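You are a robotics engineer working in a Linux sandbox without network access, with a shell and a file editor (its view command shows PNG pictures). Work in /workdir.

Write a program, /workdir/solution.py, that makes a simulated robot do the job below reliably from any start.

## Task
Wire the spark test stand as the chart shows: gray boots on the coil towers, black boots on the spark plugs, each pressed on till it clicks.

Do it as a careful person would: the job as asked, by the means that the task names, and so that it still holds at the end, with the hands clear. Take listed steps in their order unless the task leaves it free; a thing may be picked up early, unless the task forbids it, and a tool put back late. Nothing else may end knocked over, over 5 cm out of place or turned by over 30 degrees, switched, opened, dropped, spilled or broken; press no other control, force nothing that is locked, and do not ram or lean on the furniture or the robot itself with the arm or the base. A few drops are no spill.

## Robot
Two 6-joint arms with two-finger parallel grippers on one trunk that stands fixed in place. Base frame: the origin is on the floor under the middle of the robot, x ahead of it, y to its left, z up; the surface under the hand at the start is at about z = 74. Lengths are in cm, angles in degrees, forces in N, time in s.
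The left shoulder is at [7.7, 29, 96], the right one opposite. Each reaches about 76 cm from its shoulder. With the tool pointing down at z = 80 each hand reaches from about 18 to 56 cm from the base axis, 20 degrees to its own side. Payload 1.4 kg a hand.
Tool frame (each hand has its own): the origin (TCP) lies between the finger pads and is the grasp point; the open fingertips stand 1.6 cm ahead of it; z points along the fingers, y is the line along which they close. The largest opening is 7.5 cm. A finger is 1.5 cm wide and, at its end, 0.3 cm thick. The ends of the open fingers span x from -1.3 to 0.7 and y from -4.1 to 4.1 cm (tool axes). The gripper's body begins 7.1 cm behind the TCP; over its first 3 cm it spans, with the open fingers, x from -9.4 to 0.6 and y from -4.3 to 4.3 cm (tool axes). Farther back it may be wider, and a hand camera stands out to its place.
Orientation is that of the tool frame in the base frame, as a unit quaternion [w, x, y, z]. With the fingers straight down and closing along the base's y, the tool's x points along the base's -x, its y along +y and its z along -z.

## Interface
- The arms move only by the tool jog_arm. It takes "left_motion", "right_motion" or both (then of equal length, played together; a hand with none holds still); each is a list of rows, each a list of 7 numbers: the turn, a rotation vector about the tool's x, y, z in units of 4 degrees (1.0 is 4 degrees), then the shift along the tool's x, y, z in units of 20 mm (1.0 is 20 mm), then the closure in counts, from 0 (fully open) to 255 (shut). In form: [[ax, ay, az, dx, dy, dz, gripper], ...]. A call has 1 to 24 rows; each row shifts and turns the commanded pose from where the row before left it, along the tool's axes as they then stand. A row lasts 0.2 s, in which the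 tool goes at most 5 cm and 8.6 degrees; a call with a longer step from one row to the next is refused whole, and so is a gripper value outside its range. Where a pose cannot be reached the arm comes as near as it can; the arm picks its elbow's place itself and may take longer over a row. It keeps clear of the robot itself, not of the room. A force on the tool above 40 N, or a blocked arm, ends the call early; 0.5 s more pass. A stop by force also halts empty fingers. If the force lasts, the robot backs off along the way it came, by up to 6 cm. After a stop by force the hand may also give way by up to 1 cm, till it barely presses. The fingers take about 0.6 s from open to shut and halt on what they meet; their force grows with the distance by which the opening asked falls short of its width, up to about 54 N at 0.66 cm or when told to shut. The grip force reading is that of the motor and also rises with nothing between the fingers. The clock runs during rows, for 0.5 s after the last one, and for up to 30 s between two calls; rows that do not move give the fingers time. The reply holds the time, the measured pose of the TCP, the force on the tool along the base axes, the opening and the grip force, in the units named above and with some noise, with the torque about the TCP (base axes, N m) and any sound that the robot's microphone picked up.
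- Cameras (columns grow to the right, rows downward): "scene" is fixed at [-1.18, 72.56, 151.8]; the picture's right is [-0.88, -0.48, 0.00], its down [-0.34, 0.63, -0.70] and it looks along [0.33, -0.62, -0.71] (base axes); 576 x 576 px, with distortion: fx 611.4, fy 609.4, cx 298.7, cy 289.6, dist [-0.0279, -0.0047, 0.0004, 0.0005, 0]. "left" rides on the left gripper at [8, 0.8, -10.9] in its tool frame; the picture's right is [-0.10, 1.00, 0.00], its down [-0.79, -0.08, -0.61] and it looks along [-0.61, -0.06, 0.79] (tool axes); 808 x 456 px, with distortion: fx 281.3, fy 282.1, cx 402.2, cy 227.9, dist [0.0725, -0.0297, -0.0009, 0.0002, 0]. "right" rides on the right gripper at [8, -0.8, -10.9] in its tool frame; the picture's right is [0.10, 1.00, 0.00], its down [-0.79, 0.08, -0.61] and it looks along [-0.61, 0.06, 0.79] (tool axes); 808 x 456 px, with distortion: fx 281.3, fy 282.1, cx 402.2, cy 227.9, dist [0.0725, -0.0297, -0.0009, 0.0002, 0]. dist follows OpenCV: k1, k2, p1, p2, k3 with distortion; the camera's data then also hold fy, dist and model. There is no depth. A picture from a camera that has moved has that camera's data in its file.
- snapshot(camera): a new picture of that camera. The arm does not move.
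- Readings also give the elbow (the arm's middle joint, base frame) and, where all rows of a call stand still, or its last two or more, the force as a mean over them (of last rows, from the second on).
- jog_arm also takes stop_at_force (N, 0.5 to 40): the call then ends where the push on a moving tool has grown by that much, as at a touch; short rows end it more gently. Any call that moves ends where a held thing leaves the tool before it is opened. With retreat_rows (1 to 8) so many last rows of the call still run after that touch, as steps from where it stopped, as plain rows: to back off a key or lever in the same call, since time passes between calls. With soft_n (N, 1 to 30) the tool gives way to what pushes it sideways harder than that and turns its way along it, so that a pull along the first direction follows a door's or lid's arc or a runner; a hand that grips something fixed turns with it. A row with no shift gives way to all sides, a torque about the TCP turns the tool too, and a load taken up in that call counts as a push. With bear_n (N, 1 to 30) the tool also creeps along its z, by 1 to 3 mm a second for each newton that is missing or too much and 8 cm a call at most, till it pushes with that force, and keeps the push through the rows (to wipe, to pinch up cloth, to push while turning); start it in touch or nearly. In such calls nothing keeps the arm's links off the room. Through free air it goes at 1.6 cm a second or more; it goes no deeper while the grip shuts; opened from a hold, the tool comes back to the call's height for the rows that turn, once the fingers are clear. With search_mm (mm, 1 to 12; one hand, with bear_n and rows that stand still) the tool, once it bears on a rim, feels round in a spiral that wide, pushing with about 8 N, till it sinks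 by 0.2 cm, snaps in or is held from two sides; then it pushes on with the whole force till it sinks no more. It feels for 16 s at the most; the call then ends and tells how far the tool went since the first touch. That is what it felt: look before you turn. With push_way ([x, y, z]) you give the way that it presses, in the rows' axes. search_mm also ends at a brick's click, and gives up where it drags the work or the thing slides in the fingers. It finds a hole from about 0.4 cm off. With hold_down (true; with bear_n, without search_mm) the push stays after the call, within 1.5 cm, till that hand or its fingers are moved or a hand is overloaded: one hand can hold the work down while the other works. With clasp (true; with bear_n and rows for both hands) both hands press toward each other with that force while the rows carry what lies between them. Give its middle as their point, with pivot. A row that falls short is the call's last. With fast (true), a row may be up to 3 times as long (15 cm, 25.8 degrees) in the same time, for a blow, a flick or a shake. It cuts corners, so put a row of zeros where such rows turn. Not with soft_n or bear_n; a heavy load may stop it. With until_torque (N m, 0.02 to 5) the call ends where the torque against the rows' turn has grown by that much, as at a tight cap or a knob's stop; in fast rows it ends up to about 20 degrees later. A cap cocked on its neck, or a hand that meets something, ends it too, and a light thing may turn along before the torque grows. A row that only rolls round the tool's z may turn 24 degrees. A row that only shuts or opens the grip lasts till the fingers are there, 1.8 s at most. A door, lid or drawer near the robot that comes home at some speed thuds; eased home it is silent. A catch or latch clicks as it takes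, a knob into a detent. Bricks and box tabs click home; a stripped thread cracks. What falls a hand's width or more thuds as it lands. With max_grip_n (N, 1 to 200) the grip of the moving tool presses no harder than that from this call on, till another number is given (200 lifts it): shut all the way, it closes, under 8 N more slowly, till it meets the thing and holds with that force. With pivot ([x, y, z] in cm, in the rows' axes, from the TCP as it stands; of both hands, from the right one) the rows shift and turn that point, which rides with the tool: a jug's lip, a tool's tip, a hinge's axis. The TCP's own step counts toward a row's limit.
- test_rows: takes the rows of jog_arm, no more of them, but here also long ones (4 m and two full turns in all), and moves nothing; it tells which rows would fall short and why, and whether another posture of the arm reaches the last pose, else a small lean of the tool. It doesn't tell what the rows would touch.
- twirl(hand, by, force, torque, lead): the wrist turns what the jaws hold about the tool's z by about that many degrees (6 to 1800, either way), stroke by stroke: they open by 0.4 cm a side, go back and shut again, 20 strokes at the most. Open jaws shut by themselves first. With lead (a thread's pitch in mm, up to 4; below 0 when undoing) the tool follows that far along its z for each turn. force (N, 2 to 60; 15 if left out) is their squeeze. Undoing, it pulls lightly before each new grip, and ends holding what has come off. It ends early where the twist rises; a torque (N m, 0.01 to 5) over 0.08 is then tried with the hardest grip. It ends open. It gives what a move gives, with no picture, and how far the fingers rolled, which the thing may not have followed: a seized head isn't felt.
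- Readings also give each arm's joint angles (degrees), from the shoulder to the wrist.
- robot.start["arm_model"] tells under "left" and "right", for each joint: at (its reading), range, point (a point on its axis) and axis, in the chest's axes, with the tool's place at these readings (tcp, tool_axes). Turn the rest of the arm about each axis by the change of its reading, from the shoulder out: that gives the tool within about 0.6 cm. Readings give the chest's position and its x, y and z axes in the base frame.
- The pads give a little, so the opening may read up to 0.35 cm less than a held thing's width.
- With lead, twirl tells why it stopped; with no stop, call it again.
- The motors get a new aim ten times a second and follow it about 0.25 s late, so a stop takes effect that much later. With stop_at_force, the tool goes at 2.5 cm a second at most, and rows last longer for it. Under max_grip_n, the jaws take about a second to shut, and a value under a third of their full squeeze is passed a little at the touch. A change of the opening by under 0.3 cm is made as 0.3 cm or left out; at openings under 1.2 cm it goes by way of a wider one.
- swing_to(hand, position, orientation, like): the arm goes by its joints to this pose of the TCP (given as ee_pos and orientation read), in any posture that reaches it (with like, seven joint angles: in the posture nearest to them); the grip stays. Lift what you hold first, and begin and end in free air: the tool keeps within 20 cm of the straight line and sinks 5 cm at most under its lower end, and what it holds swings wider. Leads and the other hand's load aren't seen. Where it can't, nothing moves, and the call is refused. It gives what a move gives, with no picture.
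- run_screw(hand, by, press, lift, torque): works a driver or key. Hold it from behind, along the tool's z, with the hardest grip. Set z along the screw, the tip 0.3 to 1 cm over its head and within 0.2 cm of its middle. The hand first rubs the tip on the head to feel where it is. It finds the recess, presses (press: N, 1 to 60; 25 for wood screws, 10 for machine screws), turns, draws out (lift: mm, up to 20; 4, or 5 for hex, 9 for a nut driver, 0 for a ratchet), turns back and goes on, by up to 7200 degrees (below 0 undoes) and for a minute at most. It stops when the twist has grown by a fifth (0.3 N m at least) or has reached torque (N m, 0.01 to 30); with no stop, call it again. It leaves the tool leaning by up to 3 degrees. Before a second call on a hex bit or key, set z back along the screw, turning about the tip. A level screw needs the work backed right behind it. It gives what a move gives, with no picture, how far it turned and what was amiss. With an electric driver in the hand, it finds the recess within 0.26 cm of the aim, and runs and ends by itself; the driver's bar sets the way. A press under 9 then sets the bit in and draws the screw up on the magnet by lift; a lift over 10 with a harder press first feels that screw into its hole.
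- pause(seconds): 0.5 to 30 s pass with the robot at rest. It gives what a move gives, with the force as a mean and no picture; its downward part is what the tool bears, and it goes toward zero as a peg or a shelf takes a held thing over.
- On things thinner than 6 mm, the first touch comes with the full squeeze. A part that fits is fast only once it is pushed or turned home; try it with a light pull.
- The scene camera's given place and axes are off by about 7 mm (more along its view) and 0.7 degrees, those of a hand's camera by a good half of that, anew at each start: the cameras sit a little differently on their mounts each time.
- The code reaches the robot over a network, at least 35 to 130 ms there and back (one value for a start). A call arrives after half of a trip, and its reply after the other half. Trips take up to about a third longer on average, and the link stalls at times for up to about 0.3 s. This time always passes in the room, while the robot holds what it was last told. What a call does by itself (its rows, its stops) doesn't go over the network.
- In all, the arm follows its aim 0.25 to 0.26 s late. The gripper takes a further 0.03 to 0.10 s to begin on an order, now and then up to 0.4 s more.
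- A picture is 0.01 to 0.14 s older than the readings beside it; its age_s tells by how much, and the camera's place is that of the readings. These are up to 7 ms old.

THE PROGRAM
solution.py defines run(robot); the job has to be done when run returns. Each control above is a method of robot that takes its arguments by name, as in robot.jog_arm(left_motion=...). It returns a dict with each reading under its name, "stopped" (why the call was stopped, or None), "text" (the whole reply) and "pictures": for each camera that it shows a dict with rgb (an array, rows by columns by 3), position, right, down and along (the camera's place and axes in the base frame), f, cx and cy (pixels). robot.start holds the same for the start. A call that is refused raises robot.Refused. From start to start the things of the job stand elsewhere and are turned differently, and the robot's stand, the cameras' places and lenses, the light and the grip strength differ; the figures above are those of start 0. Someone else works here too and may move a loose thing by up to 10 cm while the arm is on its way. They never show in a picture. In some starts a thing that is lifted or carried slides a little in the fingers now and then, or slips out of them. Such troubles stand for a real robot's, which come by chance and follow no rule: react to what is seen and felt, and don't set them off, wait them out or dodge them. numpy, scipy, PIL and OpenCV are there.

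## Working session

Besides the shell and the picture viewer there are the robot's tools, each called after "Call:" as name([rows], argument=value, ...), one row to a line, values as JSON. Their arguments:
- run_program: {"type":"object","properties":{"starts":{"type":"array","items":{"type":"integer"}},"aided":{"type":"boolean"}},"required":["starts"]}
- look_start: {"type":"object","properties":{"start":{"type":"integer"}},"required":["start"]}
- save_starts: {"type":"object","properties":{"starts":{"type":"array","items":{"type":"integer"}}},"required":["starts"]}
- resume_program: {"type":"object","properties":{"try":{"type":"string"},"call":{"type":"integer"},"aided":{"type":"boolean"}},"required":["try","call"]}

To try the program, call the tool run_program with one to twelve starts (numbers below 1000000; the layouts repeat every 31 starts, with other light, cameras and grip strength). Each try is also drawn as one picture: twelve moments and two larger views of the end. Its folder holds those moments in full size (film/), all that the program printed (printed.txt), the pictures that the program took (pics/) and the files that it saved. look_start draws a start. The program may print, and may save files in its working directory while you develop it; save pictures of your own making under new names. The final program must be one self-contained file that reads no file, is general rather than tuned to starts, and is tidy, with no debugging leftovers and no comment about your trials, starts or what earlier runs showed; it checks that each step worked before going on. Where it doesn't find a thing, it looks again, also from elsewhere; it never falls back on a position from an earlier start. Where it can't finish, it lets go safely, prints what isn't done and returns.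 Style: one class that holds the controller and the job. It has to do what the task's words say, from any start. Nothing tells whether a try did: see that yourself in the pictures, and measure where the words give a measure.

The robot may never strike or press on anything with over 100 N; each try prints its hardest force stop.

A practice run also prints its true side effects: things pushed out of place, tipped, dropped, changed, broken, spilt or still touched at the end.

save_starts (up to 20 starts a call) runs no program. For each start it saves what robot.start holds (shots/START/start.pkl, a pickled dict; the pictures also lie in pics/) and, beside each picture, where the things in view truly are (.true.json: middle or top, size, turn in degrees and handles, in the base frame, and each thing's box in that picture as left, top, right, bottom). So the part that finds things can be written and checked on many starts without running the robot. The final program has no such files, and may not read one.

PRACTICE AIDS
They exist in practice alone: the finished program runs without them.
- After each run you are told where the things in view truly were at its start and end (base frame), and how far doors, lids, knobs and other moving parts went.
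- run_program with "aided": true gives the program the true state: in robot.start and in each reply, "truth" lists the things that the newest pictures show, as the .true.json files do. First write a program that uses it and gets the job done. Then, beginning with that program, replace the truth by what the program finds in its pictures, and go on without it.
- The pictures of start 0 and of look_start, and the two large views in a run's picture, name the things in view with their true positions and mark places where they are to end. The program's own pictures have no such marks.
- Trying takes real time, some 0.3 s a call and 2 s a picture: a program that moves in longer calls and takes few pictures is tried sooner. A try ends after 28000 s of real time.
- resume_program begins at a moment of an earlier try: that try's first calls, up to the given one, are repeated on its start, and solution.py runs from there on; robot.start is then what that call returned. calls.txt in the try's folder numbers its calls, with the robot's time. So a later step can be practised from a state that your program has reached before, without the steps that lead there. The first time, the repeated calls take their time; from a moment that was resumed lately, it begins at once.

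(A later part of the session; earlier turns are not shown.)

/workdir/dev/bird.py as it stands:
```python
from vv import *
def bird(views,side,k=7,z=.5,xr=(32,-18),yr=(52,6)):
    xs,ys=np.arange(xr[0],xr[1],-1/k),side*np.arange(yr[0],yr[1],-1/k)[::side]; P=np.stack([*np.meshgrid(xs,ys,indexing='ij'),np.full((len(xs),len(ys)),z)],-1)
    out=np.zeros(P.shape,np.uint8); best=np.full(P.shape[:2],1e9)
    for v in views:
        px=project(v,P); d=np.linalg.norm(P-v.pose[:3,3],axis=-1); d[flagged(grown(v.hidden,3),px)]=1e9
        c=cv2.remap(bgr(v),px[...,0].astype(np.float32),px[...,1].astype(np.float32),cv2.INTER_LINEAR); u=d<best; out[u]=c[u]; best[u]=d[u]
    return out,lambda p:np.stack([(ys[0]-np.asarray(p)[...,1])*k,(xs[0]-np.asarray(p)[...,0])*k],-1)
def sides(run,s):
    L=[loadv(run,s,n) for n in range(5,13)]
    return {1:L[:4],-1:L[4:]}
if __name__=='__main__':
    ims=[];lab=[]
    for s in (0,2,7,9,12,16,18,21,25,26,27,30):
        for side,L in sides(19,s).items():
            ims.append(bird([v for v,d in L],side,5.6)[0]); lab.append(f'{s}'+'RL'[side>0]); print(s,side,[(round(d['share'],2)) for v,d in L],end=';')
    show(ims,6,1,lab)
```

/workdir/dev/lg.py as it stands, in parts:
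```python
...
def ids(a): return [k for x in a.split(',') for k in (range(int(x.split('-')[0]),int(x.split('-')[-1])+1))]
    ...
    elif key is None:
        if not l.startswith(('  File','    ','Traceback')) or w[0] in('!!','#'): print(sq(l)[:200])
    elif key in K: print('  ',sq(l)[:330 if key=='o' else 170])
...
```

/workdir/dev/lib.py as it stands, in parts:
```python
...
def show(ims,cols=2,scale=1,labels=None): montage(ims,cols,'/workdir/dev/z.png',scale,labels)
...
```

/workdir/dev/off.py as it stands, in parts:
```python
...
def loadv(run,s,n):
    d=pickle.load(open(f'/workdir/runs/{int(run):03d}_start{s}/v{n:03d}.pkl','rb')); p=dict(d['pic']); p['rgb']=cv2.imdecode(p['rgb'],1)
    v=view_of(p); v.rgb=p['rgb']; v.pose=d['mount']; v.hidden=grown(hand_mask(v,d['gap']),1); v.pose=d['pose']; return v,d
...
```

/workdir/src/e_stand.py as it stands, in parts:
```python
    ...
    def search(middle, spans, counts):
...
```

Call:
run_program(starts=[0,1,3,12,16,18,9,27])

```text
start 0: the program ran to its end; ended at 117 s after 54 calls; force stops 0; side effects: none; picture: runs/023_start0/film.png
truly, at the start (base frame, cm): red ignition lead middle [35.6, 47.1, 74.8]; gray boot middle [29.0, 37.8, 75.0], turned 159.0 degrees; black boot middle [41.0, 36.8, 75.0], turned -153.0 degrees; red ignition lead middle [23.7, -25.0, 74.5]; gray boot middle [28.2, -15.9, 75.0], turned -18.0 degrees; black boot middle [31.8, -18.2, 74.9], turned 16.0 degrees; red ignition lead middle [33.8, 34.5, 74.5]; gray boot middle [29.6, 25.3, 75.0], turned 8.0 degrees; black boot middle [33.9, 23.9, 74.9], turned 2.0 degrees; red ignition lead middle [34.1, -30.3, 74.8]; gray boot middle [34.5, -20.2, 75.1], turned -85.0 degrees; black boot middle [30.1,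 -20.6, 76.1], turned -91.0 degrees; red ignition lead middle [42.6, 41.7, 74.5]; gray boot middle [45.4, 32.1, 75.1], turned 102.0 degrees; black boot middle [49.4, 33.7, 74.9], turned -158.0 degrees; red ignition lead middle [44.9, -23.4, 74.5]
truly, at the end (base frame, cm): red ignition lead middle [35.6, 47.1, 74.8]; gray boot middle [29.0, 37.8, 75.0], turned 159.0 degrees; black boot middle [41.0, 36.8, 75.0], turned -153.0 degrees; red ignition lead middle [23.8, -25.3, 74.5]; gray boot middle [28.2, -15.9, 75.0], turned 48.0 degrees; black boot middle [32.6, -19.3, 74.9], turned 41.0 degrees; red ignition lead middle [33.8, 34.5, 74.5]; gray boot middle [29.6, 25.3, 75.0], turned 8.0 degrees; black boot middle [33.9, 23.9, 74.9], turned 2.0 degrees; red ignition lead middle [34.4, -23.6, 74.9]; gray boot middle [41.5, -16.4, 75.1], turned 130.0 degrees; black boot middle [44.6, -20.4, 75.5], turned 108.0 degrees; red ignition lead middle [42.6, 41.7, 74.5]; black boot middle [49.4, 33.7, 74.9], turned -158.0 degrees; red ignition lead middle [44.9, -23.4, 74.5]; gray boot middle [46.6, -13.4, 75.1], turned 25.0 degrees
1 the arm was stopped on its way
op 2 t 117.2 real 219 {}

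start 1: the program ran to its end; ended at 240 s after 115 calls; force stops 0; side effects: none; picture: runs/023_start1/film.png
truly, at the start (base frame, cm): red ignition lead middle [38.1, 23.1, 74.5]; gray boot middle [34.6, 13.7, 75.0], turned 18.0 degrees; black boot middle [38.9, 12.6, 74.9], turned 98.0 degrees; red ignition lead middle [38.6, -36.0, 74.5]; gray boot middle [32.9, -28.1, 75.0], turned 51.0 degrees; black boot middle [36.5, -25.5, 74.9], turned 58.0 degrees; red ignition lead middle [47.1, 30.9, 74.5]; gray boot middle [42.9, 21.7, 75.0], turned 14.0 degrees; black boot middle [47.2, 20.3, 74.9], turned 95.0 degrees; red ignition lead middle [46.8, -44.2, 74.5]; gray boot middle [41.9, -35.4, 75.0], turned -168.0 degrees; black boot middle [46.0, -33.7, 74.9], turned 35.0 degrees; red ignition lead middle [63.7, 14.8, 75.0]; gray boot middle [58.9, 6.7, 75.1], turned 1.0 degrees; black boot middle [62.6, 4.2, 74.9], turned 17.0 degrees; red ignition lead middle [59.1, -28.8, 74.5]
truly, at the end (base frame, cm): red ignition lead middle [38.1, 23.1, 74.5]; gray boot middle [34.6, 13.7, 75.0], turned 18.0 degrees; black boot middle [38.9, 12.6, 74.9], turned 98.0 degrees; red ignition lead middle [38.6, -36.0, 74.5]; gray boot middle [32.9, -28.1, 75.0], turned 51.0 degrees; black boot middle [36.5, -25.5, 74.9], turned 58.0 degrees; red ignition lead middle [47.1, 30.9, 74.5]; gray boot middle [42.9, 21.7, 75.0], turned 17.0 degrees; black boot middle [47.1, 20.3, 74.9], turned 168.0 degrees; red ignition lead middle [46.8, -44.2, 74.5]; gray boot middle [41.9, -35.4, 75.0], turned -168.0 degrees; black boot middle [46.0, -33.7, 74.9], turned 35.0 degrees; red ignition lead middle [57.2, 41.7, 74.8]; gray boot middle [53.9, 31.7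, 75.1], turned 140.0 degrees; black boot middle [63.1, 32.2, 74.9], turned 82.0 degrees; red ignition lead middle [59.1, -28.9, 74.5]
3 the fingers missed the cable
4 the fingers missed the cable
op 5 t 240.0 real 386 {}

start 3: the program ran to its end; ended at 152 s after 73 calls; force stops 0; side effects: none; picture: runs/023_start3/film.png
truly, at the start (base frame, cm): red ignition lead middle [22.9, 21.6, 74.5]; gray boot middle [18.2, 12.7, 75.0], turned 11.0 degrees; black boot middle [22.3, 11.0, 74.9], turned 163.0 degrees; red ignition lead middle [32.1, -48.2, 74.5]; gray boot middle [24.2, -42.1, 75.0], turned 44.0 degrees; black boot middle [27.5, -38.5, 74.9], turned 55.0 degrees; red ignition lead middle [26.6, 12.2, 74.5]; gray boot middle [24.8, 2.1, 75.1], turned 51.0 degrees; black boot middle [29.3, 2.2, 74.9], turned 136.0 degrees; red ignition lead middle [41.6, -43.1, 74.9]; gray boot middle [36.2, -35.1, 75.0], turned -140.0 degrees; black boot middle [37.8, -33.6, 74.9], turned -144.0 degrees; red ignition lead middle [54.5, 17.3, 74.5]; gray boot middle [49.8, 8.4, 75.0], turned 46.0 degrees; black boot middle [53.9, 6.7, 74.9], turned -10.0 degrees; red ignition lead middle [51.3, -39.2, 74.5]
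truly, at the end (base frame, cm): red ignition lead middle [22.9, 21.6, 74.5]; gray boot middle [18.2, 12.7, 75.0], turned 11.0 degrees; black boot middle [22.3, 11.0, 74.9], turned 163.0 degrees; red ignition lead middle [32.1, -48.2, 74.5]; gray boot middle [24.2, -42.1, 75.0], turned 44.0 degrees; black boot middle [27.5, -38.5, 74.9], turned 55.0 degrees; red ignition lead middle [26.6, 12.2, 74.5]; gray boot middle [24.8, 2.1, 75.1], turned 51.0 degrees; black boot middle [29.3, 2.2, 74.9], turned 136.0 degrees; red ignition lead middle [41.5, -43.1, 74.9]; gray boot middle [36.2, -35.0, 75.0], turned -138.0 degrees; black boot middle [38.3, -33.5, 74.9], turned -144.0 degrees; red ignition lead middle [54.5, 17.3, 74.5]; gray boot middle [49.8, 8.4, 75.0], turned 46.0 degrees; black boot middle [53.9, 6.7, 74.9], turned -10.0 degrees; red ignition lead middle [51.3, -39.2, 74.5]
1 the fingers missed the cable
2 the boot isn't where it was seen
op 3 t 152.0 real 258 {}

start 12: the program ran to its end; ended at 152 s after 74 calls; force stops 0; side effects: none; picture: runs/023_start12/film.png
truly, at the start (base frame, cm): red ignition lead middle [32.8, 26.2, 74.5]; gray boot middle [30.6, 17.9, 75.0], turned -4.0 degrees; black boot middle [32.9, 15.2, 74.9], turned 156.0 degrees; red ignition lead middle [27.6, -29.2, 74.5]; gray boot middle [25.4, -19.4, 75.0], turned 17.0 degrees; black boot middle [29.8, -18.9, 74.9], turned 25.0 degrees; red ignition lead middle [38.4, 38.7, 74.5]; gray boot middle [35.6, 29.0, 75.0], turned 15.0 degrees; black boot middle [40.0, 28.2, 74.9], turned 133.0 degrees; red ignition lead middle [37.2, -35.2, 74.5]; gray boot middle [36.7, -25.1, 75.0], turned 8.0 degrees; black boot middle [41.1, -25.3, 74.9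], turned 16.0 degrees; red ignition lead middle [64.4, 25.4, 74.8]; gray boot middle [57.0, 18.8, 75.0], turned 142.0 degrees; black boot middle [58.6, 16.9, 74.9], turned 129.0 degrees; red ignition lead middle [51.8, -28.7, 74.5]
truly, at the end (base frame, cm): red ignition lead middle [32.8, 26.2, 74.5]; gray boot middle [30.6, 17.9, 75.0], turned -4.0 degrees; black boot middle [32.9, 15.2, 74.9], turned 156.0 degrees; red ignition lead middle [27.6, -29.2, 74.5]; gray boot middle [25.4, -19.4, 75.0], turned 17.0 degrees; black boot middle [29.8, -18.9, 74.9], turned 25.0 degrees; red ignition lead middle [38.4, 38.7, 74.5]; gray boot middle [35.6, 29.0, 75.0], turned 15.0 degrees; black boot middle [40.0, 28.2, 74.9], turned 133.0 degrees; red ignition lead middle [37.2, -35.2, 74.5]; gray boot middle [36.7, -25.1, 75.0], turned 8.0 degrees; black boot middle [41.1, -25.3, 74.9], turned 16.0 degrees; red ignition lead middle [52.1, 43.4, 76.6]; gray boot middle [48.2, 34.5, 75.6], turned -33.0 degrees; black boot middle [49.8, 33.6, 74.9], turned -12.0 degrees; red ignition lead middle [51.8, -28.7, 74.5]
op 3 t 151.9 real 241 {}

start 16: the program ran to its end; ended at 136 s after 69 calls; force stops 0; side effects: none; picture: runs/023_start16/film.png
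truly, at the start (base frame, cm): red ignition lead middle [27.8, 46.6, 74.5]; gray boot middle [21.0, 39.2, 75.1], turned 2.0 degrees; black boot middle [22.8, 37.7, 74.9], turned -41.0 degrees; red ignition lead middle [24.5, -31.1, 74.5]; gray boot middle [23.5, -21.0, 75.1], turned 124.0 degrees; black boot middle [28.0, -21.1, 74.9], turned 74.0 degrees; red ignition lead middle [37.1, 41.6, 74.9]; gray boot middle [37.1, 31.9, 75.0], turned -8.0 degrees; black boot middle [39.3, 31.8, 74.9], turned -4.0 degrees; red ignition lead middle [25.7, -18.5, 75.1]; gray boot middle [22.7, -9.1, 75.1], turned 94.0 degrees; black boot middle [27.1, -8.2, 74.9], turned 156.0 degrees; red ignition lead middle [46.4, 35.0, 74.5]; gray boot middle [47.5, 26.7, 75.0], turned 2.0 degrees; black boot middle [51.9, 25.8, 74.9], turned 154.0 degrees; red ignition lead middle [44.2, -22.9, 74.5]
truly, at the end (base frame, cm): red ignition lead middle [27.8, 46.6, 74.5]; gray boot middle [21.0, 39.2, 75.1], turned 2.0 degrees; black boot middle [22.8, 37.7, 74.9], turned -41.0 degrees; red ignition lead middle [24.5, -31.1, 74.5]; gray boot middle [23.5, -21.0, 75.1], turned 124.0 degrees; black boot middle [28.0, -21.1, 74.9], turned 74.0 degrees; red ignition lead middle [38.2, 52.9, 75.0]; gray boot middle [38.8, 43.4, 75.1], turned -3.0 degrees; black boot middle [41.0, 43.1, 74.9], turned 0.0 degrees; red ignition lead middle [25.7, -18.5, 75.1]; gray boot middle [22.7, -9.1, 75.1], turned 94.0 degrees; black boot middle [27.1, -8.2, 74.9], turned 156.0 degrees; red ignition lead middle [45.3, 39.8, 74.5]; gray boot middle [41.8, 32.2, 75.0], turned -29.0 degrees; black boot middle [46.1, 28.8, 74.9], turned 145.0 degrees; red ignition lead middle [44.2, -22.9, 74.5]
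0 the fingers missed the boot
op 3 t 136.2 real 242 {}

start 18: the program ran to its end; ended at 215 s after 101 calls; force stops 0; side effects: none; picture: runs/023_start18/film.png
truly, at the start (base frame, cm): red ignition lead middle [26.5, 37.0, 74.5]; gray boot middle [23.3, 27.4, 75.0], turned 20.0 degrees; black boot middle [27.6, 26.5, 74.9], turned 101.0 degrees; red ignition lead middle [32.9, -32.0, 74.5]; gray boot middle [28.3, -22.9, 75.0], turned 48.0 degrees; black boot middle [31.7, -21.7, 74.9], turned -161.0 degrees; red ignition lead middle [34.5, 24.1, 74.5]; gray boot middle [27.6, 16.7, 75.0], turned -5.0 degrees; black boot middle [31.2, 14.0, 74.9], turned 76.0 degrees; red ignition lead middle [46.3, -35.8, 75.0]; gray boot middle [45.0, -26.1, 75.8], turned -15.0 degrees; black boot middle [43.2, -25.9, 74.8], turned 6.0 degrees; red ignition lead middle [52.4, 35.2, 74.5]; gray boot middle [46.0, 27.3, 75.0], turned 2.0 degrees; black boot middle [49.7, 24.9, 74.9], turned 2.0 degrees; red ignition lead middle [48.6, -34.0, 75.1]
truly, at the end (base frame, cm): red ignition lead middle [26.5, 37.0, 74.5]; gray boot middle [23.3, 27.4, 75.0], turned 20.0 degrees; black boot middle [27.6, 26.5, 74.9], turned 101.0 degrees; red ignition lead middle [32.9, -32.0, 74.5]; gray boot middle [28.3, -22.9, 75.0], turned 48.0 degrees; black boot middle [31.7, -21.7, 74.9], turned -161.0 degrees; red ignition lead middle [34.2, 24.3, 74.5]; gray boot middle [27.6, 16.7, 75.0], turned -13.0 degrees; black boot middle [31.2, 14.1, 74.9], turned 47.0 degrees; red ignition lead middle [45.5, -35.7, 74.6]; gray boot middle [43.3, -26.2, 75.1], turned -62.0 degrees; black boot middle [41.0, -26.3, 74.9], turned -92.0 degrees; red ignition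 lead middle [50.2, 36.8, 74.5]; gray boot middle [40.8, 33.6, 75.0], turned -12.0 degrees; black boot middle [41.3, 31.4, 74.9], turned -40.0 degrees; red ignition lead middle [57.8, -34.4, 74.6]
op 4 t 215.1 real 361 {}

start 9: the program ran to its end; ended at 147 s after 71 calls; force stops 0; side effects: none; picture: runs/023_start9/film.png
truly, at the start (base frame, cm): red ignition lead middle [33.1, 27.9, 74.5]; gray boot middle [35.1, 18.0, 75.0], turned 50.0 degrees; black boot middle [39.3, 19.4, 74.9], turned 130.0 degrees; red ignition lead middle [37.6, -30.6, 76.3]; gray boot middle [35.3, -21.2, 75.1], turned 11.0 degrees; black boot middle [37.1, -20.3, 75.4], turned 2.0 degrees; red ignition lead middle [50.5, 38.9, 74.5]; gray boot middle [47.1, 29.4, 75.0], turned 19.0 degrees; black boot middle [51.4, 28.4, 74.9], turned 100.0 degrees; red ignition lead middle [40.9, -23.0, 74.5]; gray boot middle [38.9, -13.0, 75.0], turned 32.0 degrees; black boot middle [43.3, -12.7, 74.9], turned 32.0 degrees; red ignition lead middle [61.7, 33.3, 74.5]; gray boot middle [60.8, 23.2, 75.0], turned 32.0 degrees; black boot middle [65.3, 23.3, 74.9], turned 117.0 degrees; red ignition lead middle [55.6, -28.8, 74.5]
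truly, at the end (base frame, cm): red ignition lead middle [33.1, 27.9, 74.5]; gray boot middle [35.1, 18.0, 75.0], turned 50.0 degrees; black boot middle [39.3, 19.4, 74.9], turned 130.0 degrees; red ignition lead middle [40.8, -45.0, 76.4]; gray boot middle [37.8, -35.8, 75.0], turned 13.0 degrees; black boot middle [39.4, -34.8, 75.5], turned 6.0 degrees; red ignition lead middle [50.5, 38.9, 74.5]; gray boot middle [47.1, 29.4, 75.0], turned 19.0 degrees; black boot middle [51.4, 28.4, 74.9], turned 100.0 degrees; red ignition lead middle [41.2, -23.4, 74.5]; gray boot middle [38.6, -13.9, 75.0], turned 3.0 degrees; black boot middle [43.3, -12.8, 74.9], turned 12.0 degrees; red ignition lead middle [61.7, 33.3, 74.5]; gray boot middle [60.8, 23.2, 75.0], turned 32.0 degrees; black boot middle [65.3, 23.3, 74.9], turned 117.0 degrees; red ignition lead middle [55.6, -28.8, 74.5]
op 3 t 147.4 real 257 {}

start 27: the program ran to its end; ended at 252 s after 122 calls; force stops 1, the hardest at 40 N; side effects: none; picture: runs/023_start27/film.png
truly, at the start (base frame, cm): red ignition lead middle [21.8, 24.8, 74.5]; gray boot middle [23.7, 14.9, 75.0], turned -168.0 degrees; black boot middle [28.0, 16.2, 74.9], turned -158.0 degrees; red ignition lead middle [26.8, -38.6, 74.5]; gray boot middle [25.4, -28.6, 75.0], turned 13.0 degrees; black boot middle [29.9, -28.5, 74.9], turned 20.0 degrees; red ignition lead middle [35.8, 30.9, 74.5]; gray boot middle [36.2, 20.8, 75.0], turned 40.0 degrees; black boot middle [40.5, 21.5, 74.9], turned 121.0 degrees; red ignition lead middle [41.5, -39.3, 74.9]; gray boot middle [35.4, -32.2, 75.1], turned 17.0 degrees; black boot middle [36.6, -30.2, 74.9], turned 25.0 degrees; red ignition lead middle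 [57.5, 25.4, 74.5]; gray boot middle [59.4, 17.3, 75.0], turned 4.0 degrees; black boot middle [63.8, 16.7, 74.9], turned 172.0 degrees; red ignition lead middle [43.9, -39.4, 75.4]
truly, at the end (base frame, cm): red ignition lead middle [21.8, 24.8, 74.5]; black boot middle [28.0, 16.2, 74.9], turned -158.0 degrees; red ignition lead middle [26.8, -38.6, 74.5]; gray boot middle [25.4, -28.6, 75.0], turned 13.0 degrees; black boot middle [29.9, -28.5, 74.9], turned 20.0 degrees; red ignition lead middle [35.8, 30.9, 74.5]; black boot middle [40.5, 21.5, 74.9], turned 121.0 degrees; red ignition lead middle [41.6, -39.2, 74.9]; gray boot middle [35.3, -32.1, 75.1], turned 18.0 degrees; black boot middle [36.6, -30.2, 74.9], turned 26.0 degrees; red ignition lead middle [51.6, 36.6, 74.5]; gray boot middle [49.9, 27.6, 75.0], turned 141.0 degrees; black boot middle [56.9, 27.6, 74.9], turned 20.0 degrees; red ignition lead middle [43.7, -38.7, 75.4]; gray boot middle [45.5, -29.3, 75.0], turned -18.0 degrees; black boot middle [48.8, -30.0, 75.0], turned -28.0 degrees
1 the fingers missed the cable
4 the fingers missed the boot
op 5 t 252.0 real 393 {}
```

```bash
cd /workdir; sed -i 's/print(sq(l)\[:200\])/print(sq(l)[:150])/' dev/lg.py; for s in 0 1 3 16; do echo "##### $s"; python dev/lg.py 23 $s 0-9 fqr | grep -v "# lead.* bother 0.[0-9] 0.[0-9] under 0.0 wing 1\|!! swing" | cut -c1-140; done
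```

```text
##### 0
== op 0 side 1 look 5
# lead g[9.26 23.06 0.95] yaw-61 up0 m1.03 bother 0.2 0.2 under 1.0 wing 1 apex [3.45 39.42 0.21]
# lead g[-7.18 28.88 0.97] yaw-112 up-1 m1.02 bother 4.8 0.3 under 0.0 wing 1 apex [-0.57 45.25 0.41]
# FLIP 0 -1
== op 1 side -1 look 9
# lead g[10.42 -22.31 0.79] yaw68 up-0 m1.04 bother 2.0 1.5 under 0.0 wing 1 apex [5.47 -38.48 -0.03]
# lead g[-7.93 -24.8 0.91] yaw53 up-2 m1.04 bother 0.6 0.1 under 0.8 wing 1 apex [-18.23 -38.46 -0.43]
# lead g[-1.57 -29.04 0.9] yaw101 up6 m1.02 bother 0.3 0.4 under 0.0 wing -1 apex [0.31 -46.25 0.16]
# FLIP 3 -1
   reach c33 [-0.87 -29.32 4.11] y102 l14 p2 [-0.01 -0.02 0.08] F [-1.9, -1.6, 1.2]
   reach c35 [-1.46 -29.19 1.99] y102 l14 p2 [0 -0.08 0.03] F [0.6, 0.3, 1.9]
   squeeze gap 1.24 53.8
   follow c38 [-0.43 -29.42 5.91] y102 l14 p2 F [1.7, 1.8, -1.1] gap 1.26
# LAY (-1, -1.3)
   follow c40 [10.36 -29.61 23.8] y70 l-74 p-4 F [-0.4, 0.4, 0.8] gap 1.26
!! call 41 None ["right hand out of reach, approached as far as the arm can: row 12 (row 12: the arm would meet the robot's body; short by 0
   follow c41 [0.34 -26.02 3.9] y67 l-75 p-2 F [-0.1, 0.0, 1.6] gap 1.26
# NOTE c41 look 15 the arm was stopped on its way
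!! call 42 None ["right hand out of reach, approached as far as the arm can: row 1 (row 1: the arm would meet the robot's body; short by 0.8
!! call 44 None ["right hand out of reach, approached as far as the arm can: row 2 (row 2: the arm would meet the robot's body; short by 0.7
   reach c44 [-1.77 -24.87 4.4] y69 l-74 p-3 [1.76 -0.78 -0.77] F [0.7, -0.8, -0.8]
   reach c45 [-0.01 -25.65 6.62] y70 l-74 p-4 [-0.08 -0.05 -0.01] F [0.4, 0.0, -3.0]
== op 2 side -1 look 16
!! call 46 None ['heard: thud']
# lead g[-7.81 -24.8 0.88] yaw54 up-3 m1.04 bother 0.1 0.1 under 1.0 wing 1 apex [-17.55 -39.08 0.33]
# lead g[10.63 -22.31 0.81] yaw67 up-0 m1.04 bother 1.6 1.0 under 1.0 wing 1 apex [6.32 -38.51 -0.65]
# FLIP 2 1
== end 117.2 218.86629581451416
##### 1
== op 0 side 1 look 5
# lead g[17.2 12.95 1.09] yaw-117 up6 m0.95 bother 42.6 6.9 under 0.0 wing 1 apex [25.06 26.69 0.76]
# lead g[15.63 19.54 0.95] yaw-77 up-1 m0.94 bother 1.7 1.6 under 0.9 wing 1 apex [14.28 36.32 -0.1]
# TOW 0
# PINCHPLAN cost 0.92 [24.33 27.27 2] y-28 l-10 p36
# PINCH look 9
   reach c25 [24.24 27.09 2.8] y-28 l-10 p36 [0.06 0.14 0.25] [-0.01 0.06 -0.07] F [-0.1, 0.3, 0.9]
!! call 26 stopped in row 2 (left hand): the force on the tool changed by as much as was asked; the commanded pose now lies on the row's lin
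   squeeze gap 0.61 52.7
   follow c28 [24.1 27.03 4.09] y-28 l-10 p36 F [2.1, 0.3, -1.3] gap 0.61
   follow c29 [14.01 46.96 2.67] y1 l-10 p36 F [-2.5, -1.4, 1.1] gap 0.61
   reach c31 [12.51 47.29 4.58] y2 l-10 p36 [0.03 -0.05 0] F [3.2, 0.7, -2.2]
   reach c32 [12.55 47.25 7.59] y2 l-10 p36 [0.02 -0.01 -0.19] F [0.1, -0.9, -2.6]
== op 1 side 1 look 10
# lead g[9.6 32.99 0.88] yaw-112 up3 m0.99 bother 1.7 1.6 under 0.0 wing 1 apex [15.77 46.9 0.94]
# lead g[11.25 31.12 0.88] yaw-103 up1 m1.00 bother 1.6 1.6 under 0.0 wing 1 apex [15.31 46.6 -0.58]
# TOW 2
# PINCHPLAN cost 0.18 [11.58 45.18 2.07] y50 l0 p12
# PINCH look 14
   reach c46 [11.58 45.18 2.87] y50 l0 p12 [-0.01 -0.1 0.02] F [1.1, 0.2, 1.3]
!! call 47 stopped in row 2 (left hand): the force on the tool changed by as much as was asked; the commanded pose now lies on the row's lin
   squeeze gap 0.5 52.5
   follow c49 [11.44 45.09 4.01] y50 l0 p12 F [0.3, -0.3, -2.0] gap 0.5
   follow c50 [13.37 51.1 2.65] y65 l-0 p11 F [-2.8, -2.6, 1.2] gap 0.5
   reach c52 [13.16 50.63 5.14] y65 l-0 p11 [-0.05 0.13 -0.17] F [-9.0, -3.0, -1.1]
   reach c53 [13.11 50.76 7.97] y65 l-0 p11 [-0.08 0.01 -0.08] F [0.2, -0.5, -2.0]
== op 2 side 1 look 15
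# lead b[16.83 30.18 0.34] yaw-97 up-2 m1.04 bother 5.0 5.0 under 0.0 wing False apex [19.31 46.19 2.97]
# lead g[9.11 33.25 0.86] yaw-116 up1 m1.02 bother 0.5 0.1 under 1.0 wing 1 apex [16.04 47.67 -2.24]
# lead g[12.61 37.55 0.85] yaw-102 up2 m0.97 bother 0.8 0.8 under 1.0 wing 1 apex [12.76 54.41 0.23]
== op 3 side -1 look 19
# lead g[15.35 -14.31 0.99] yaw115 up2 m1.01 bother 44.0 9.9 under 0.9 wing 1 apex [16.93 -30.04 -0.18]
# lead g[21.2 -26.87 0.91] yaw124 up2 m1.04 bother 17.5 2.3 under 0.0 wing 1 apex [32.93 -39.7 -0.95]
# TOW 3
# PINCHPLAN cost 1.44 [27.14 -34.69 2] y-45 l10 p36
# PINCH look 23
   reach c80 [27.14 -34.69 2.8] y-45 l10 p36 [-0.13 0.2 0.05] [0.04 0.11 -0.02] F [-5.4, 0.5, 1.2]
!! call 81 stopped in row 1 (right hand): the force on the tool changed by as much as was asked; the commanded pose now lies on the row's li
   squeeze gap 0.0 40.6
# NOTE c82 look 23 the fingers missed the cable
   reach c84 [25.71 -33.82 4.57] y-45 l10 p36 [-0.14 -0.08 -0.13] F [6.2, -1.0, -2.2]
   reach c85 [25.58 -33.9 7.44] y-46 l10 p36 [-0.03 -0.14 -0.22] F [5.9, -1.6, -0.3]
== op 4 side -1 look 24
# lead g[15.36 -14.27 0.86] yaw115 up2 m0.97 bother 48.0 10.5 under 0.0 wing 1 apex [17.29 -29.92 0.09]
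# lead g[0.71 -29.44 1.06] yaw109 up0 m1.00 bother 1.0 0.1 under 0.0 wing 1 apex [7.94 -45.05 -0.31]
# lead g[21.15 -26.96 0.96] yaw125 up2 m1.04 bother 18.6 1.8 under 0.0 wing 1 apex [32.92 -39.67 -1.29]
# TOW 1
# PINCHPLAN cost 0.56 [18.23 -28.64 1.66] y-119 l0 p-0
# PINCH look 28
   reach c100 [18.23 -28.64 2.46] y-119 l0 p-0 [-0.01 -0.1 0.09] F [-1.4, 0.1, 0.7]
!! call 101 stopped in row 1 (right hand): the force on the tool changed by as much as was asked; the commanded pose now lies on the row's l
   squeeze gap 0.0 41.1
# NOTE c102 look 28 the fingers missed the cable
   reach c104 [18.18 -28.73 4.49] y-119 l-0 p0 [0.06 -0 -0.02] F [0.9, -0.1, -0.6]
   reach c105 [18.23 -28.73 7.47] y-119 l-0 p-0 [-0.07 0.03 0.03] F [1.1, -0.6, -1.4]
== op 5 side -1 look 29
# lead g[15.33 -14.25 0.82] yaw116 up2 m1.00 bother 48.8 11.5 under 0.9 wing 1 apex [17.04 -30.05 -0.04]
# lead g[21.05 -26.97 1.02] yaw125 up3 m1.04 bother 19.4 1.1 under 0.0 wing 1 apex [34.05 -39.07 -1.02]
== end 240.0 386.15968799591064
##### 3
== op 0 side 1 look 5
# lead g[-13.02 23.76 0.8] yaw-104 up0 m1.03 bother 21.4 15.4 under 0.5 wing 1 apex [-6.32 39.67 0.05]
# lead g[18.51 19.31 0.92] yaw-107 up4 m1.04 bother 0.4 0.2 under 1.0 wing 1 apex [25.05 35.41 0.17]
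# FLIP 2 -1
== op 1 side -1 look 9
# lead g[-7.22 -31.15 0.99] yaw128 up1 m0.99 bother 34.9 0.6 under 0.0 wing 1 apex [5.4 -42.58 0.28]
# lead g[32.22 -18.92 0] yaw109 up3 m1.01 bother 27.0 18.0 under 0.0 wing 1 apex [38.35 -35.15 -0.73]
# lead g[4.93 -24.16 0.91] yaw133 up0 m0.92 bother 27.7 0.6 under 0.0 wing -1 apex [14.46 -37.93 0.5]
# TOW 1
# PINCHPLAN cost 0.85 [36.63 -34.79 2] y-37 l10 p36
# PINCH look 13
   reach c36 [36.51 -34.95 2.8] y-37 l10 p36 [-0.05 0.16 0.15] [0.03 -0.02 0.04] F [-2.4, 0.9, 1.1]
!! call 37 stopped in row 1 (right hand): the force on the tool changed by as much as was asked; the commanded pose now lies on the row's li
   squeeze gap 0.0 38.3
# NOTE c38 look 13 the fingers missed the cable
   reach c40 [35.16 -34.29 4.73] y-37 l10 p36 [-0.28 -0.01 -0.2] F [5.4, -0.1, -1.4]
   reach c41 [34.88 -34.3 7.54] y-37 l10 p36 [0.01 -0.12 -0.01] F [1.2, 0.0, -1.4]
== op 2 side -1 look 14
# lead g[-7.22 -31.12 0.99] yaw128 up1 m1.04 bother 34.1 0.6 under 0.0 wing 1 apex [4.71 -43.32 0.58]
# lead g[32.32 -18.86 -0.1] yaw110 up4 m1.01 bother 31.3 21.5 under 0.5 wing 1 apex [40.18 -34.43 -1.73]
# lead g[32.32 -18.86 -0.1] yaw110 up4 m1.01 bother 31.3 21.5 under 0.0 wing 1 apex [38.63 -35.05 -0.67]
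# lead g[5.06 -24.04 1.03] yaw132 up1 m0.93 bother 27.1 2.0 under 0.0 wing -1 apex [13.54 -38.42 0.52]
# FLIP 4 -1
   reach c56 [5.23 -22.96 4.18] y-47 l-14 p-1 [0.17 0.09 0.31] [-0.1 0.02 0.01] F [-0.4, 0.8, 0.9]
   reach c60 [4.6 -23.37 2.02] y-47 l-14 p0 [-1.54 0.06 0.56] [-1.59 0.11 0.48] [-1.6 0.03 0.45] F [-4.2, 0.5, 10.1]
# NOTE c61 look 20 the boot isn't where it was seen
   reach c63 [3.35 -23.06 5] y-46 l-17 p-4 [1.15 0.07 -0.68] [0.5 0.06 -0.19] F [-2.5, -0.9, 0.6]
   reach c64 [3.85 -23 7.8] y-47 l-16 p-3 [0.45 0.05 -0.22] F [-0.3, -0.8, -2.6]
== op 3 side -1 look 21
# lead g[-7.33 -31.17 0.76] yaw129 up0 m1.02 bother 41.7 0.7 under 0.0 wing 1 apex [5.44 -42.69 -0.33]
# lead g[32.27 -19.08 0.12] yaw109 up4 m1.04 bother 21.5 11.6 under 0.0 wing 1 apex [38.34 -35.31 -0.79]
# lead g[4.95 -24.12 0.84] yaw132 up1 m0.96 bother 29.3 1.7 under 0.0 wing 1 apex [13.26 -38.51 0.54]
# lead g[32.27 -19.08 0.12] yaw109 up4 m1.04 bother 21.5 11.6 under 0.4 wing 1 apex [39.98 -34.77 -1.3]
== end 152.0 258.0186355113983
##### 16
== op 0 side 1 look 5
# lead g[-10.17 30.1 1.16] yaw-121 up1 m1.04 bother 16.3 2.0 under 0.0 wing 1 apex [0.98 43.25 0.01]
# lead g[17.49 29.16 1.07] yaw-122 up3 m1.04 bother 16.3 0.5 under 0.0 wing 1 apex [29.08 42.32 0.32]
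# lead g[6.04 22.84 0.96] yaw-97 up2 m0.93 bother 1.9 1.6 under 0.0 wing -1 apex [5.43 39.67 0.29]
# FLIP 3 1
   reach c23 [5.99 22.87 4.04] y-98 l0 p23 [-0.11 0.08 0.02] F [0.6, -0.1, -0.5]
!! call 25 stopped in row 2 (left hand): the force on the tool changed by as much as was asked; the commanded pose now lies on the row's lin
   reach c25 [5.9 23 1.84] y-98 l0 p22 [0.02 -0.23 1.36] F [4.8, 0.4, 0.1]
   squeeze gap 0.0 38.8
# NOTE c27 look 11 the fingers missed the boot
   reach c29 [6.02 23.88 5.55] y-98 l-0 p23 [-0.03 0.12 -0.18] F [0.0, -0.5, -1.7]
   reach c30 [5.98 23.99 8.37] y-98 l-0 p22 [0.09 0.12 -0.19] F [2.6, 0.6, -0.6]
== op 1 side 1 look 12
# lead g[-10.28 30.05 1.12] yaw-121 up2 m1.04 bother 18.8 2.1 under 0.0 wing 1 apex [1.24 43.23 0.28]
# lead g[17.48 29.14 1.04] yaw-123 up3 m1.04 bother 17.0 0.5 under 0.0 wing 1 apex [27.99 42.66 0.57]
# lead g[16.31 17.72 1.02] yaw-97 up4 m0.92 bother 1.9 0.6 under 0.0 wing 1 apex [12.6 32.24 0.53]
# lead g[6.56 22.8 1.08] yaw-88 up3 m0.83 bother 2.3 2.3 under 0.0 wing -1 apex [4.27 39.78 0.76]
# TOW 3
# PINCHPLAN cost 0.62 [6.26 38.91 1.77] y-49 l-0 p12
# PINCH look 16
   reach c43 [6.34 38.98 2.57] y-49 l-0 p12 [-0.04 0.03 0.07] F [-0.8, 1.0, 1.5]
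!! call 44 stopped in row 2 (left hand): the force on the tool changed by as much as was asked; the commanded pose now lies on the row's lin
   squeeze gap 0.56 54.0
   follow c46 [6.12 38.8 3.96] y-49 l-1 p12 F [0.9, 1.2, -1.2] gap 0.56
   follow c47 [6.12 50.62 2.48] y-34 l-1 p12 F [-3.6, -3.9, 2.4] gap 0.56
   reach c49 [5.74 51.04 4.82] y-34 l-1 p12 [0.05 -0.09 -0.16] F [-0.7, -0.6, -0.9]
   reach c50 [5.79 50.96 7.66] y-34 l-1 p12 [0 -0.03 -0.26] F [0.2, 0.3, -1.8]
== op 2 side 1 look 17
# lead g[-10.24 30.08 1.22] yaw-121 up2 m1.04 bother 16.3 2.0 under 0.0 wing 1 apex [0.99 43.2 0.38]
# lead g[17.76 31.32 0.84] yaw-131 up1 m1.03 bother 34.9 0.6 under 0.0 wing 1 apex [31.49 42.13 0.09]
# lead g[10.6 23.13 1] yaw-127 up5 m1.04 bother 28.4 0.5 under 0.0 wing 1 apex [13.98 38.01 0.41]
# lead g[7.63 34.42 0.96] yaw-95 up-1 m0.91 bother 2.0 1.6 under 0.0 wing -1 apex [5.78 49.05 4.75]
== op 3 side -1 look 21
# lead g[10.23 -22.26 0.9] yaw95 up2 m1.04 bother 10.1 0.7 under 0.0 wing 1 apex [13.25 -38.97 -0.32]
# lead g[-7.63 -30.05 0.93] yaw84 up1 m0.90 bother 1.6 1.6 under 1.0 wing 1 apex [-8.4 -47.13 0.19]
# FLIP 1 1
== end 136.2 241.54674005508423
```

```bash
cd /workdir; for s in 12 18 9 27; do echo "##### $s"; python dev/lg.py 23 $s 0-9 fq | grep -v "# lead.* bother 0.[0-9] 0.[0-9] under 0.0 wing 1\|!! swing\|PINCH look" | cut -c1-120; done; cd dev;  cat > t42.py <<'E'
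from bird import *
import re
ims=[];lab=[]
for a in sys.argv[2:]:
    s,ops=a.split(':'); T=open(f'/workdir/runs/{int(sys.argv[1]):03d}_start{s}/log.txt').read()
    for op in ids(ops):
        side,n=map(int,re.search(rf'== op {op} side (-?1) look (\d+)',T).groups())
        ims.append(bird([loadv(sys.argv[1],s,k)[0] for k in range(n,n+4)],side,6.5,xr=(36,-18),yr=(56,10))[0]); lab.append(f'{s}:{op}')
show(ims,5,1,lab)
E
python t42.py 23 0:2 1:1 12:1 18:1-4 9:2 27:1,5
```

```text
##### 12
== op 0 side 1 look 5
# lead g[18.96 24.78 0.58] yaw-101 up-2 m1.04 bother 1.3 1.1 under 0.0 wing 1 apex [25.54 40.85 -0.45]
# lead g[21.08 14.76 0.91] yaw-125 up5 m1.04 bother 5.6 2.8 under 0.0 wing 1 apex [33.28 26.58 0.51]
# TOW 3
# PINCHPLAN cost 0.91 [29.44 25.51 1.8] y29 l-0 p36
!! call 26 stopped in row 2 (left hand): the force on the tool changed by as much as was asked; the commanded pose now l
   squeeze gap 0.59 60.1
   follow c28 [29.56 25.42 4.36] y28 l0 p35 F [1.5, -1.0, -2.7] gap 0.56
   follow c29 [15.83 44.9 3.14] y58 l-1 p35 F [0.6, -1.2, 1.3] gap 0.56
== op 1 side 1 look 10
# lead g[11.97 30.38 1.87] yaw-111 up-4 m0.97 bother 1.0 0.1 under 0.0 wing 1 apex [19.67 45.42 -1.06]
# FLIP 1 -1
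== op 2 side -1 look 14
# lead g[10.03 -24.33 0.71] yaw114 up4 m1.04 bother 2.0 0.6 under 0.0 wing 1 apex [17.93 -39.4 -0.77]
# lead g[24.43 -26.73 0.49] yaw83 up2 m1.04 bother 11.1 5.3 under 0.0 wing 1 apex [23.91 -43.64 -0.55]
# TOW 2
# PINCHPLAN cost 0.63 [23.79 -43.62 1.82] y-7 l0 p24
!! call 59 stopped in row 2 (right hand): the force on the tool changed by as much as was asked; the commanded pose now 
   squeeze gap 0.56 60.0
   follow c61 [23.72 -43.48 3.96] y-8 l0 p24 F [0.1, -0.7, -1.4] gap 0.53
   follow c62 [17.77 -61.44 2.64] y-8 l-0 p24 F [-2.7, 1.3, 1.7] gap 0.53
== op 3 side -1 look 19
# lead g[10.01 -24.37 0.74] yaw114 up4 m1.04 bother 1.5 0.6 under 0.0 wing 1 apex [17.91 -39.55 -0.43]
# FLIP 0 1
== end 151.9 240.97854375839233
##### 18
== op 0 side 1 look 5
# lead g[19.06 18.27 0.27] yaw-55 up0 m0.95 bother 6.6 5.2 under 0.0 wing 1 apex [11.75 34.56 3]
# lead g[12.99 29.06 1.38] yaw-38 up2 m0.68 bother 0.6 0.7 under 1.0 wing 1 apex [20.26 42.49 0.14]
# TOW 2
# PINCHPLAN cost 0.11 [14.79 32.9 2.51] y-61 l0 p-0
   squeeze gap 0.58 49.8
   follow c27 [14.49 32.91 4.73] y-61 l-0 p-0 F [4.0, -0.2, -1.1] gap 0.58
   follow c28 [0.58 46.89 3.43] y-60 l-0 p-0 F [-0.2, -0.2, 0.5] gap 0.58
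== op 1 side 1 look 10
# lead g[4.69 34.77 0.94] yaw-148 up-2 m0.56 bother 33.5 3.0 under 0.9 wing 1 apex [19.51 41.73 -0.19]
# FLIP 0 -1
== op 2 side -1 look 14
# lead g[9.9 -23.94 0.63] yaw121 up4 m0.75 bother 6.7 2.3 under 1.0 wing 1 apex [18.56 -40.85 0.15]
# lead g[8.94 -25.25 1.64] yaw109 up12 m1.04 bother 1.2 1.2 under 1.0 wing -1 apex [12.51 -41.56 0.62]
# lead g[19.58 -23.93 0.89] yaw80 up3 m1.02 bother 0.1 0.1 under 0.0 wing -1 apex [13.44 -39.75 0.79]
# FLIP 3 -1
   squeeze gap 1.24 50.2
   follow c59 [19.46 -23.68 5.68] y78 l0 p16 F [0.7, 1.0, -2.2] gap 1.24
# LAY (-1, -1.3)
   follow c61 [24.15 -44.89 23.78] y45 l-74 p17 F [0.3, 0.3, 0.4] gap 1.24
   follow c62 [16.45 -37.37 3.1] y45 l-74 p18 F [1.7, -1.2, 3.6] gap 1.24
== op 3 side -1 look 21
# lead g[8.78 -25.15 1] yaw109 up10 m1.04 bother 1.7 1.6 under 0.8 wing -1 apex [11.8 -41.72 0.02]
# lead g[10.58 -23.14 0.91] yaw101 up8 m0.93 bother 1.7 1.7 under 0.0 wing -1 apex [11.15 -39.68 1.37]
# lead g[19.46 -40.79 0.76] yaw32 up-1 m1.02 bother 0.3 0.3 under 0.0 wing -1 apex [5.71 -48.25 -2.58]
# FLIP 2 -1
   squeeze gap 1.24 49.8
   follow c86 [10.89 -23.93 5.09] y101 l-0 p32 F [-0.4, 1.0, -1.6] gap 1.26
# LAY (-1, -1.3)
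   follow c88 [26.99 -22.54 23.9] y109 l-74 p25 F [4.1, -0.2, -0.9] gap 1.24
   follow c89 [16.58 -26.1 3.15] y109 l-74 p25 F [0.8, 0.1, 1.2] gap 1.24
== op 4 side -1 look 28
# lead g[7.17 -25.25 0.73] yaw117 up5 m1.04 bother 2.7 1.7 under 0.0 wing -1 apex [12.67 -41.13 0.05]
# lead g[20.05 -23.71 0.85] yaw112 up10 m1.04 bother 2.1 1.5 under 0.0 wing -1 apex [23.89 -40.19 0.31]
# lead g[19.41 -40.89 0.68] yaw32 up-1 m1.03 bother 1.7 1.6 under 0.0 wing -1 apex [5.24 -48.41 -3.07]
== end 215.1 361.3627655506134
##### 9
== op 0 side 1 look 5
# lead g[14.71 19.41 0.88] yaw-82 up2 m1.04 bother 4.8 2.7 under 0.7 wing 1 apex [15.11 36.67 0.21]
# FLIP 1 -1
== op 1 side -1 look 9
# lead g[-7.33 -17.05 1.01] yaw90 up1 m1.04 bother 0.1 0.1 under 1.0 wing 1 apex [-6.11 -33.98 0.12]
# lead g[14.04 -22.22 0.87] yaw119 up3 m1.04 bother 7.9 1.6 under 0.0 wing 1 apex [24.12 -36.06 -0.61]
# lead b[-8.91 -24.07 1.36] yaw88 up-13 m1.00 bother 5.0 5.0 under 0.0 wing False apex [-7.73 -41.25 3]
# TOW 3
# PINCHPLAN cost 0.07 [-8.29 -38.88 5.28] y-81 l0 p-0
   squeeze gap 0.57 58.6
   follow c39 [-8.33 -38.9 7.13] y-81 l-0 p-0 F [0.1, 1.1, -2.0] gap 0.57
   follow c40 [-4.42 -53.04 5.69] y-81 l-0 p0 F [-0.8, 0.5, 1.2] gap 0.57
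== op 2 side -1 look 14
# lead g[14.02 -22.22 0.77] yaw120 up3 m1.04 bother 11.0 2.8 under 0.0 wing 1 apex [23.79 -36.35 -0.24]
# lead g[-8.39 -39.58 0.79] yaw103 up2 m0.95 bother 2.0 1.6 under 0.0 wing 1 apex [-1.31 -55.65 -0.24]
# TOW 1
# PINCHPLAN cost 0.78 [22.84 -36.47 1.8] y-6 l0 p36
   squeeze gap 0.55 58.5
   follow c59 [22.7 -36.53 3.65] y-6 l-0 p36 F [1.1, -0.1, -2.3] gap 0.55
   follow c60 [14.64 -50.46 2.15] y-21 l-0 p36 F [-5.1, 1.4, 1.4] gap 0.55
== op 3 side -1 look 19
# lead g[3.92 -24.24 0.97] yaw111 up2 m1.04 bother 0.1 0.1 under 1.0 wing 1 apex [11.93 -39.34 -0.07]
# lead g[13.85 -33.56 0.85] yaw92 up0 m0.89 bother 0.9 0.3 under 1.0 wing -1 apex [14.58 -47.19 -3.96]
# lead g[-8.36 -39.59 0.87] yaw103 up2 m0.92 bother 1.9 1.6 under 0.0 wing 1 apex [-0.92 -55.28 0.39]
== end 147.4 256.86486649513245
##### 27
== op 0 side 1 look 5
# lead g[23.39 18.3 0.64] yaw-92 up2 m1.04 bother 3.9 1.7 under 0.0 wing 1 apex [17.41 32.13 0.12]
# lead g[23.31 30.1 0.7] yaw-117 up2 m1.04 bother 6.4 0.4 under 0.0 wing 1 apex [33.75 44.01 0.06]
# TOW 2
# PINCHPLAN cost 0.62 [16.27 31.03 1.66] y59 l0 p-0
   squeeze gap 0.61 60.2
   follow c29 [16.22 30.98 3.73] y59 l0 p-0 F [-0.7, 0.4, -0.7] gap 0.61
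   follow c30 [12.12 43.02 2.27] y44 l0 p-0 F [-7.0, -3.2, 1.6] gap 0.61
== op 1 side 1 look 10
# lead b[26.08 32.31 0.26] yaw-135 up-1 m1.04 bother 5.0 5.0 under 0.0 wing False apex [37.79 45.24 0.59]
# lead g[23.7 35.94 0.54] yaw-134 up1 m1.04 bother 43.2 3.1 under 1.0 wing 1 apex [36.61 45.32 -3.84]
# TOW 3
# PINCHPLAN cost 1.04 [33.32 41.05 2.42] y53 l-20 p36
!! call 50 stopped in row 1 (left hand): the force on the tool changed by as much as was asked; the commanded pose now l
   squeeze gap 0.0 45.6
# NOTE c51 look 14 the fingers missed the cable
== op 2 side 1 look 15
# lead b[25.97 32.52 0.37] yaw-137 up0 m1.04 bother 5.0 5.0 under 0.0 wing False apex [37.51 44.91 0.85]
# lead g[23.46 36.13 0.72] yaw-135 up1 m1.02 bother 43.6 1.1 under 1.0 wing 1 apex [36.17 44.71 -4.04]
== op 3 side -1 look 19
# lead g[-0.71 -31.3 0.93] yaw140 up9 m0.92 bother 41.2 2.0 under 1.0 wing -1 apex [9.56 -44.23 0.87]
# lead g[10.54 -29.29 0.89] yaw80 up6 m0.88 bother 1.7 1.6 under 0.0 wing -1 apex [5.17 -45.04 1.76]
# FLIP 3 -1
!! call 86 stopped in row 1 (right hand): the force on the tool passed its limit at 40 N (the readings are from after th
   squeeze gap 1.52 0.6
   follow c87 [11.19 -28.83 6.35] y80 l6 p3 F [1.7, 0.1, -1.3] gap 0.0
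# LAY (-1, -1.3)
   follow c89 [18.35 -44.23 23.42] y44 l-74 p2 F [0.6, 0.9, 2.0] gap 0.0
   follow c90 [10.52 -36.14 3.31] y44 l-74 p1 F [2.1, -0.2, 0.0] gap 0.0
== op 4 side -1 look 26
# lead g[10.08 -28.37 0.67] yaw79 up-1 m0.89 bother 2.0 1.7 under 0.0 wing -1 apex [4.77 -44.13 1.55]
# lead g[-0.71 -31.27 0.94] yaw140 up10 m0.91 bother 42.4 1.7 under 1.0 wing 1 apex [9.32 -44.18 0.55]
# FLIP 2 -1
!! call 108 stopped in row 3 (right hand): the force on the tool changed by as much as was asked; the commanded pose now
   squeeze gap 0.0 45.9
# NOTE c110 look 32 the fingers missed the boot
== op 5 side -1 look 33
# lead g[9.48 -28.25 0.86] yaw84 up2 m1.01 bother 0.9 0.9 under 0.0 wing -1 apex [4.86 -44.13 1.28]
# lead g[-0.67 -31.18 1.01] yaw140 up8 m0.90 bother 37.3 1.6 under 1.0 wing 1 apex [9.48 -44.16 1.04]
== end 252.0 393.34656620025635
```

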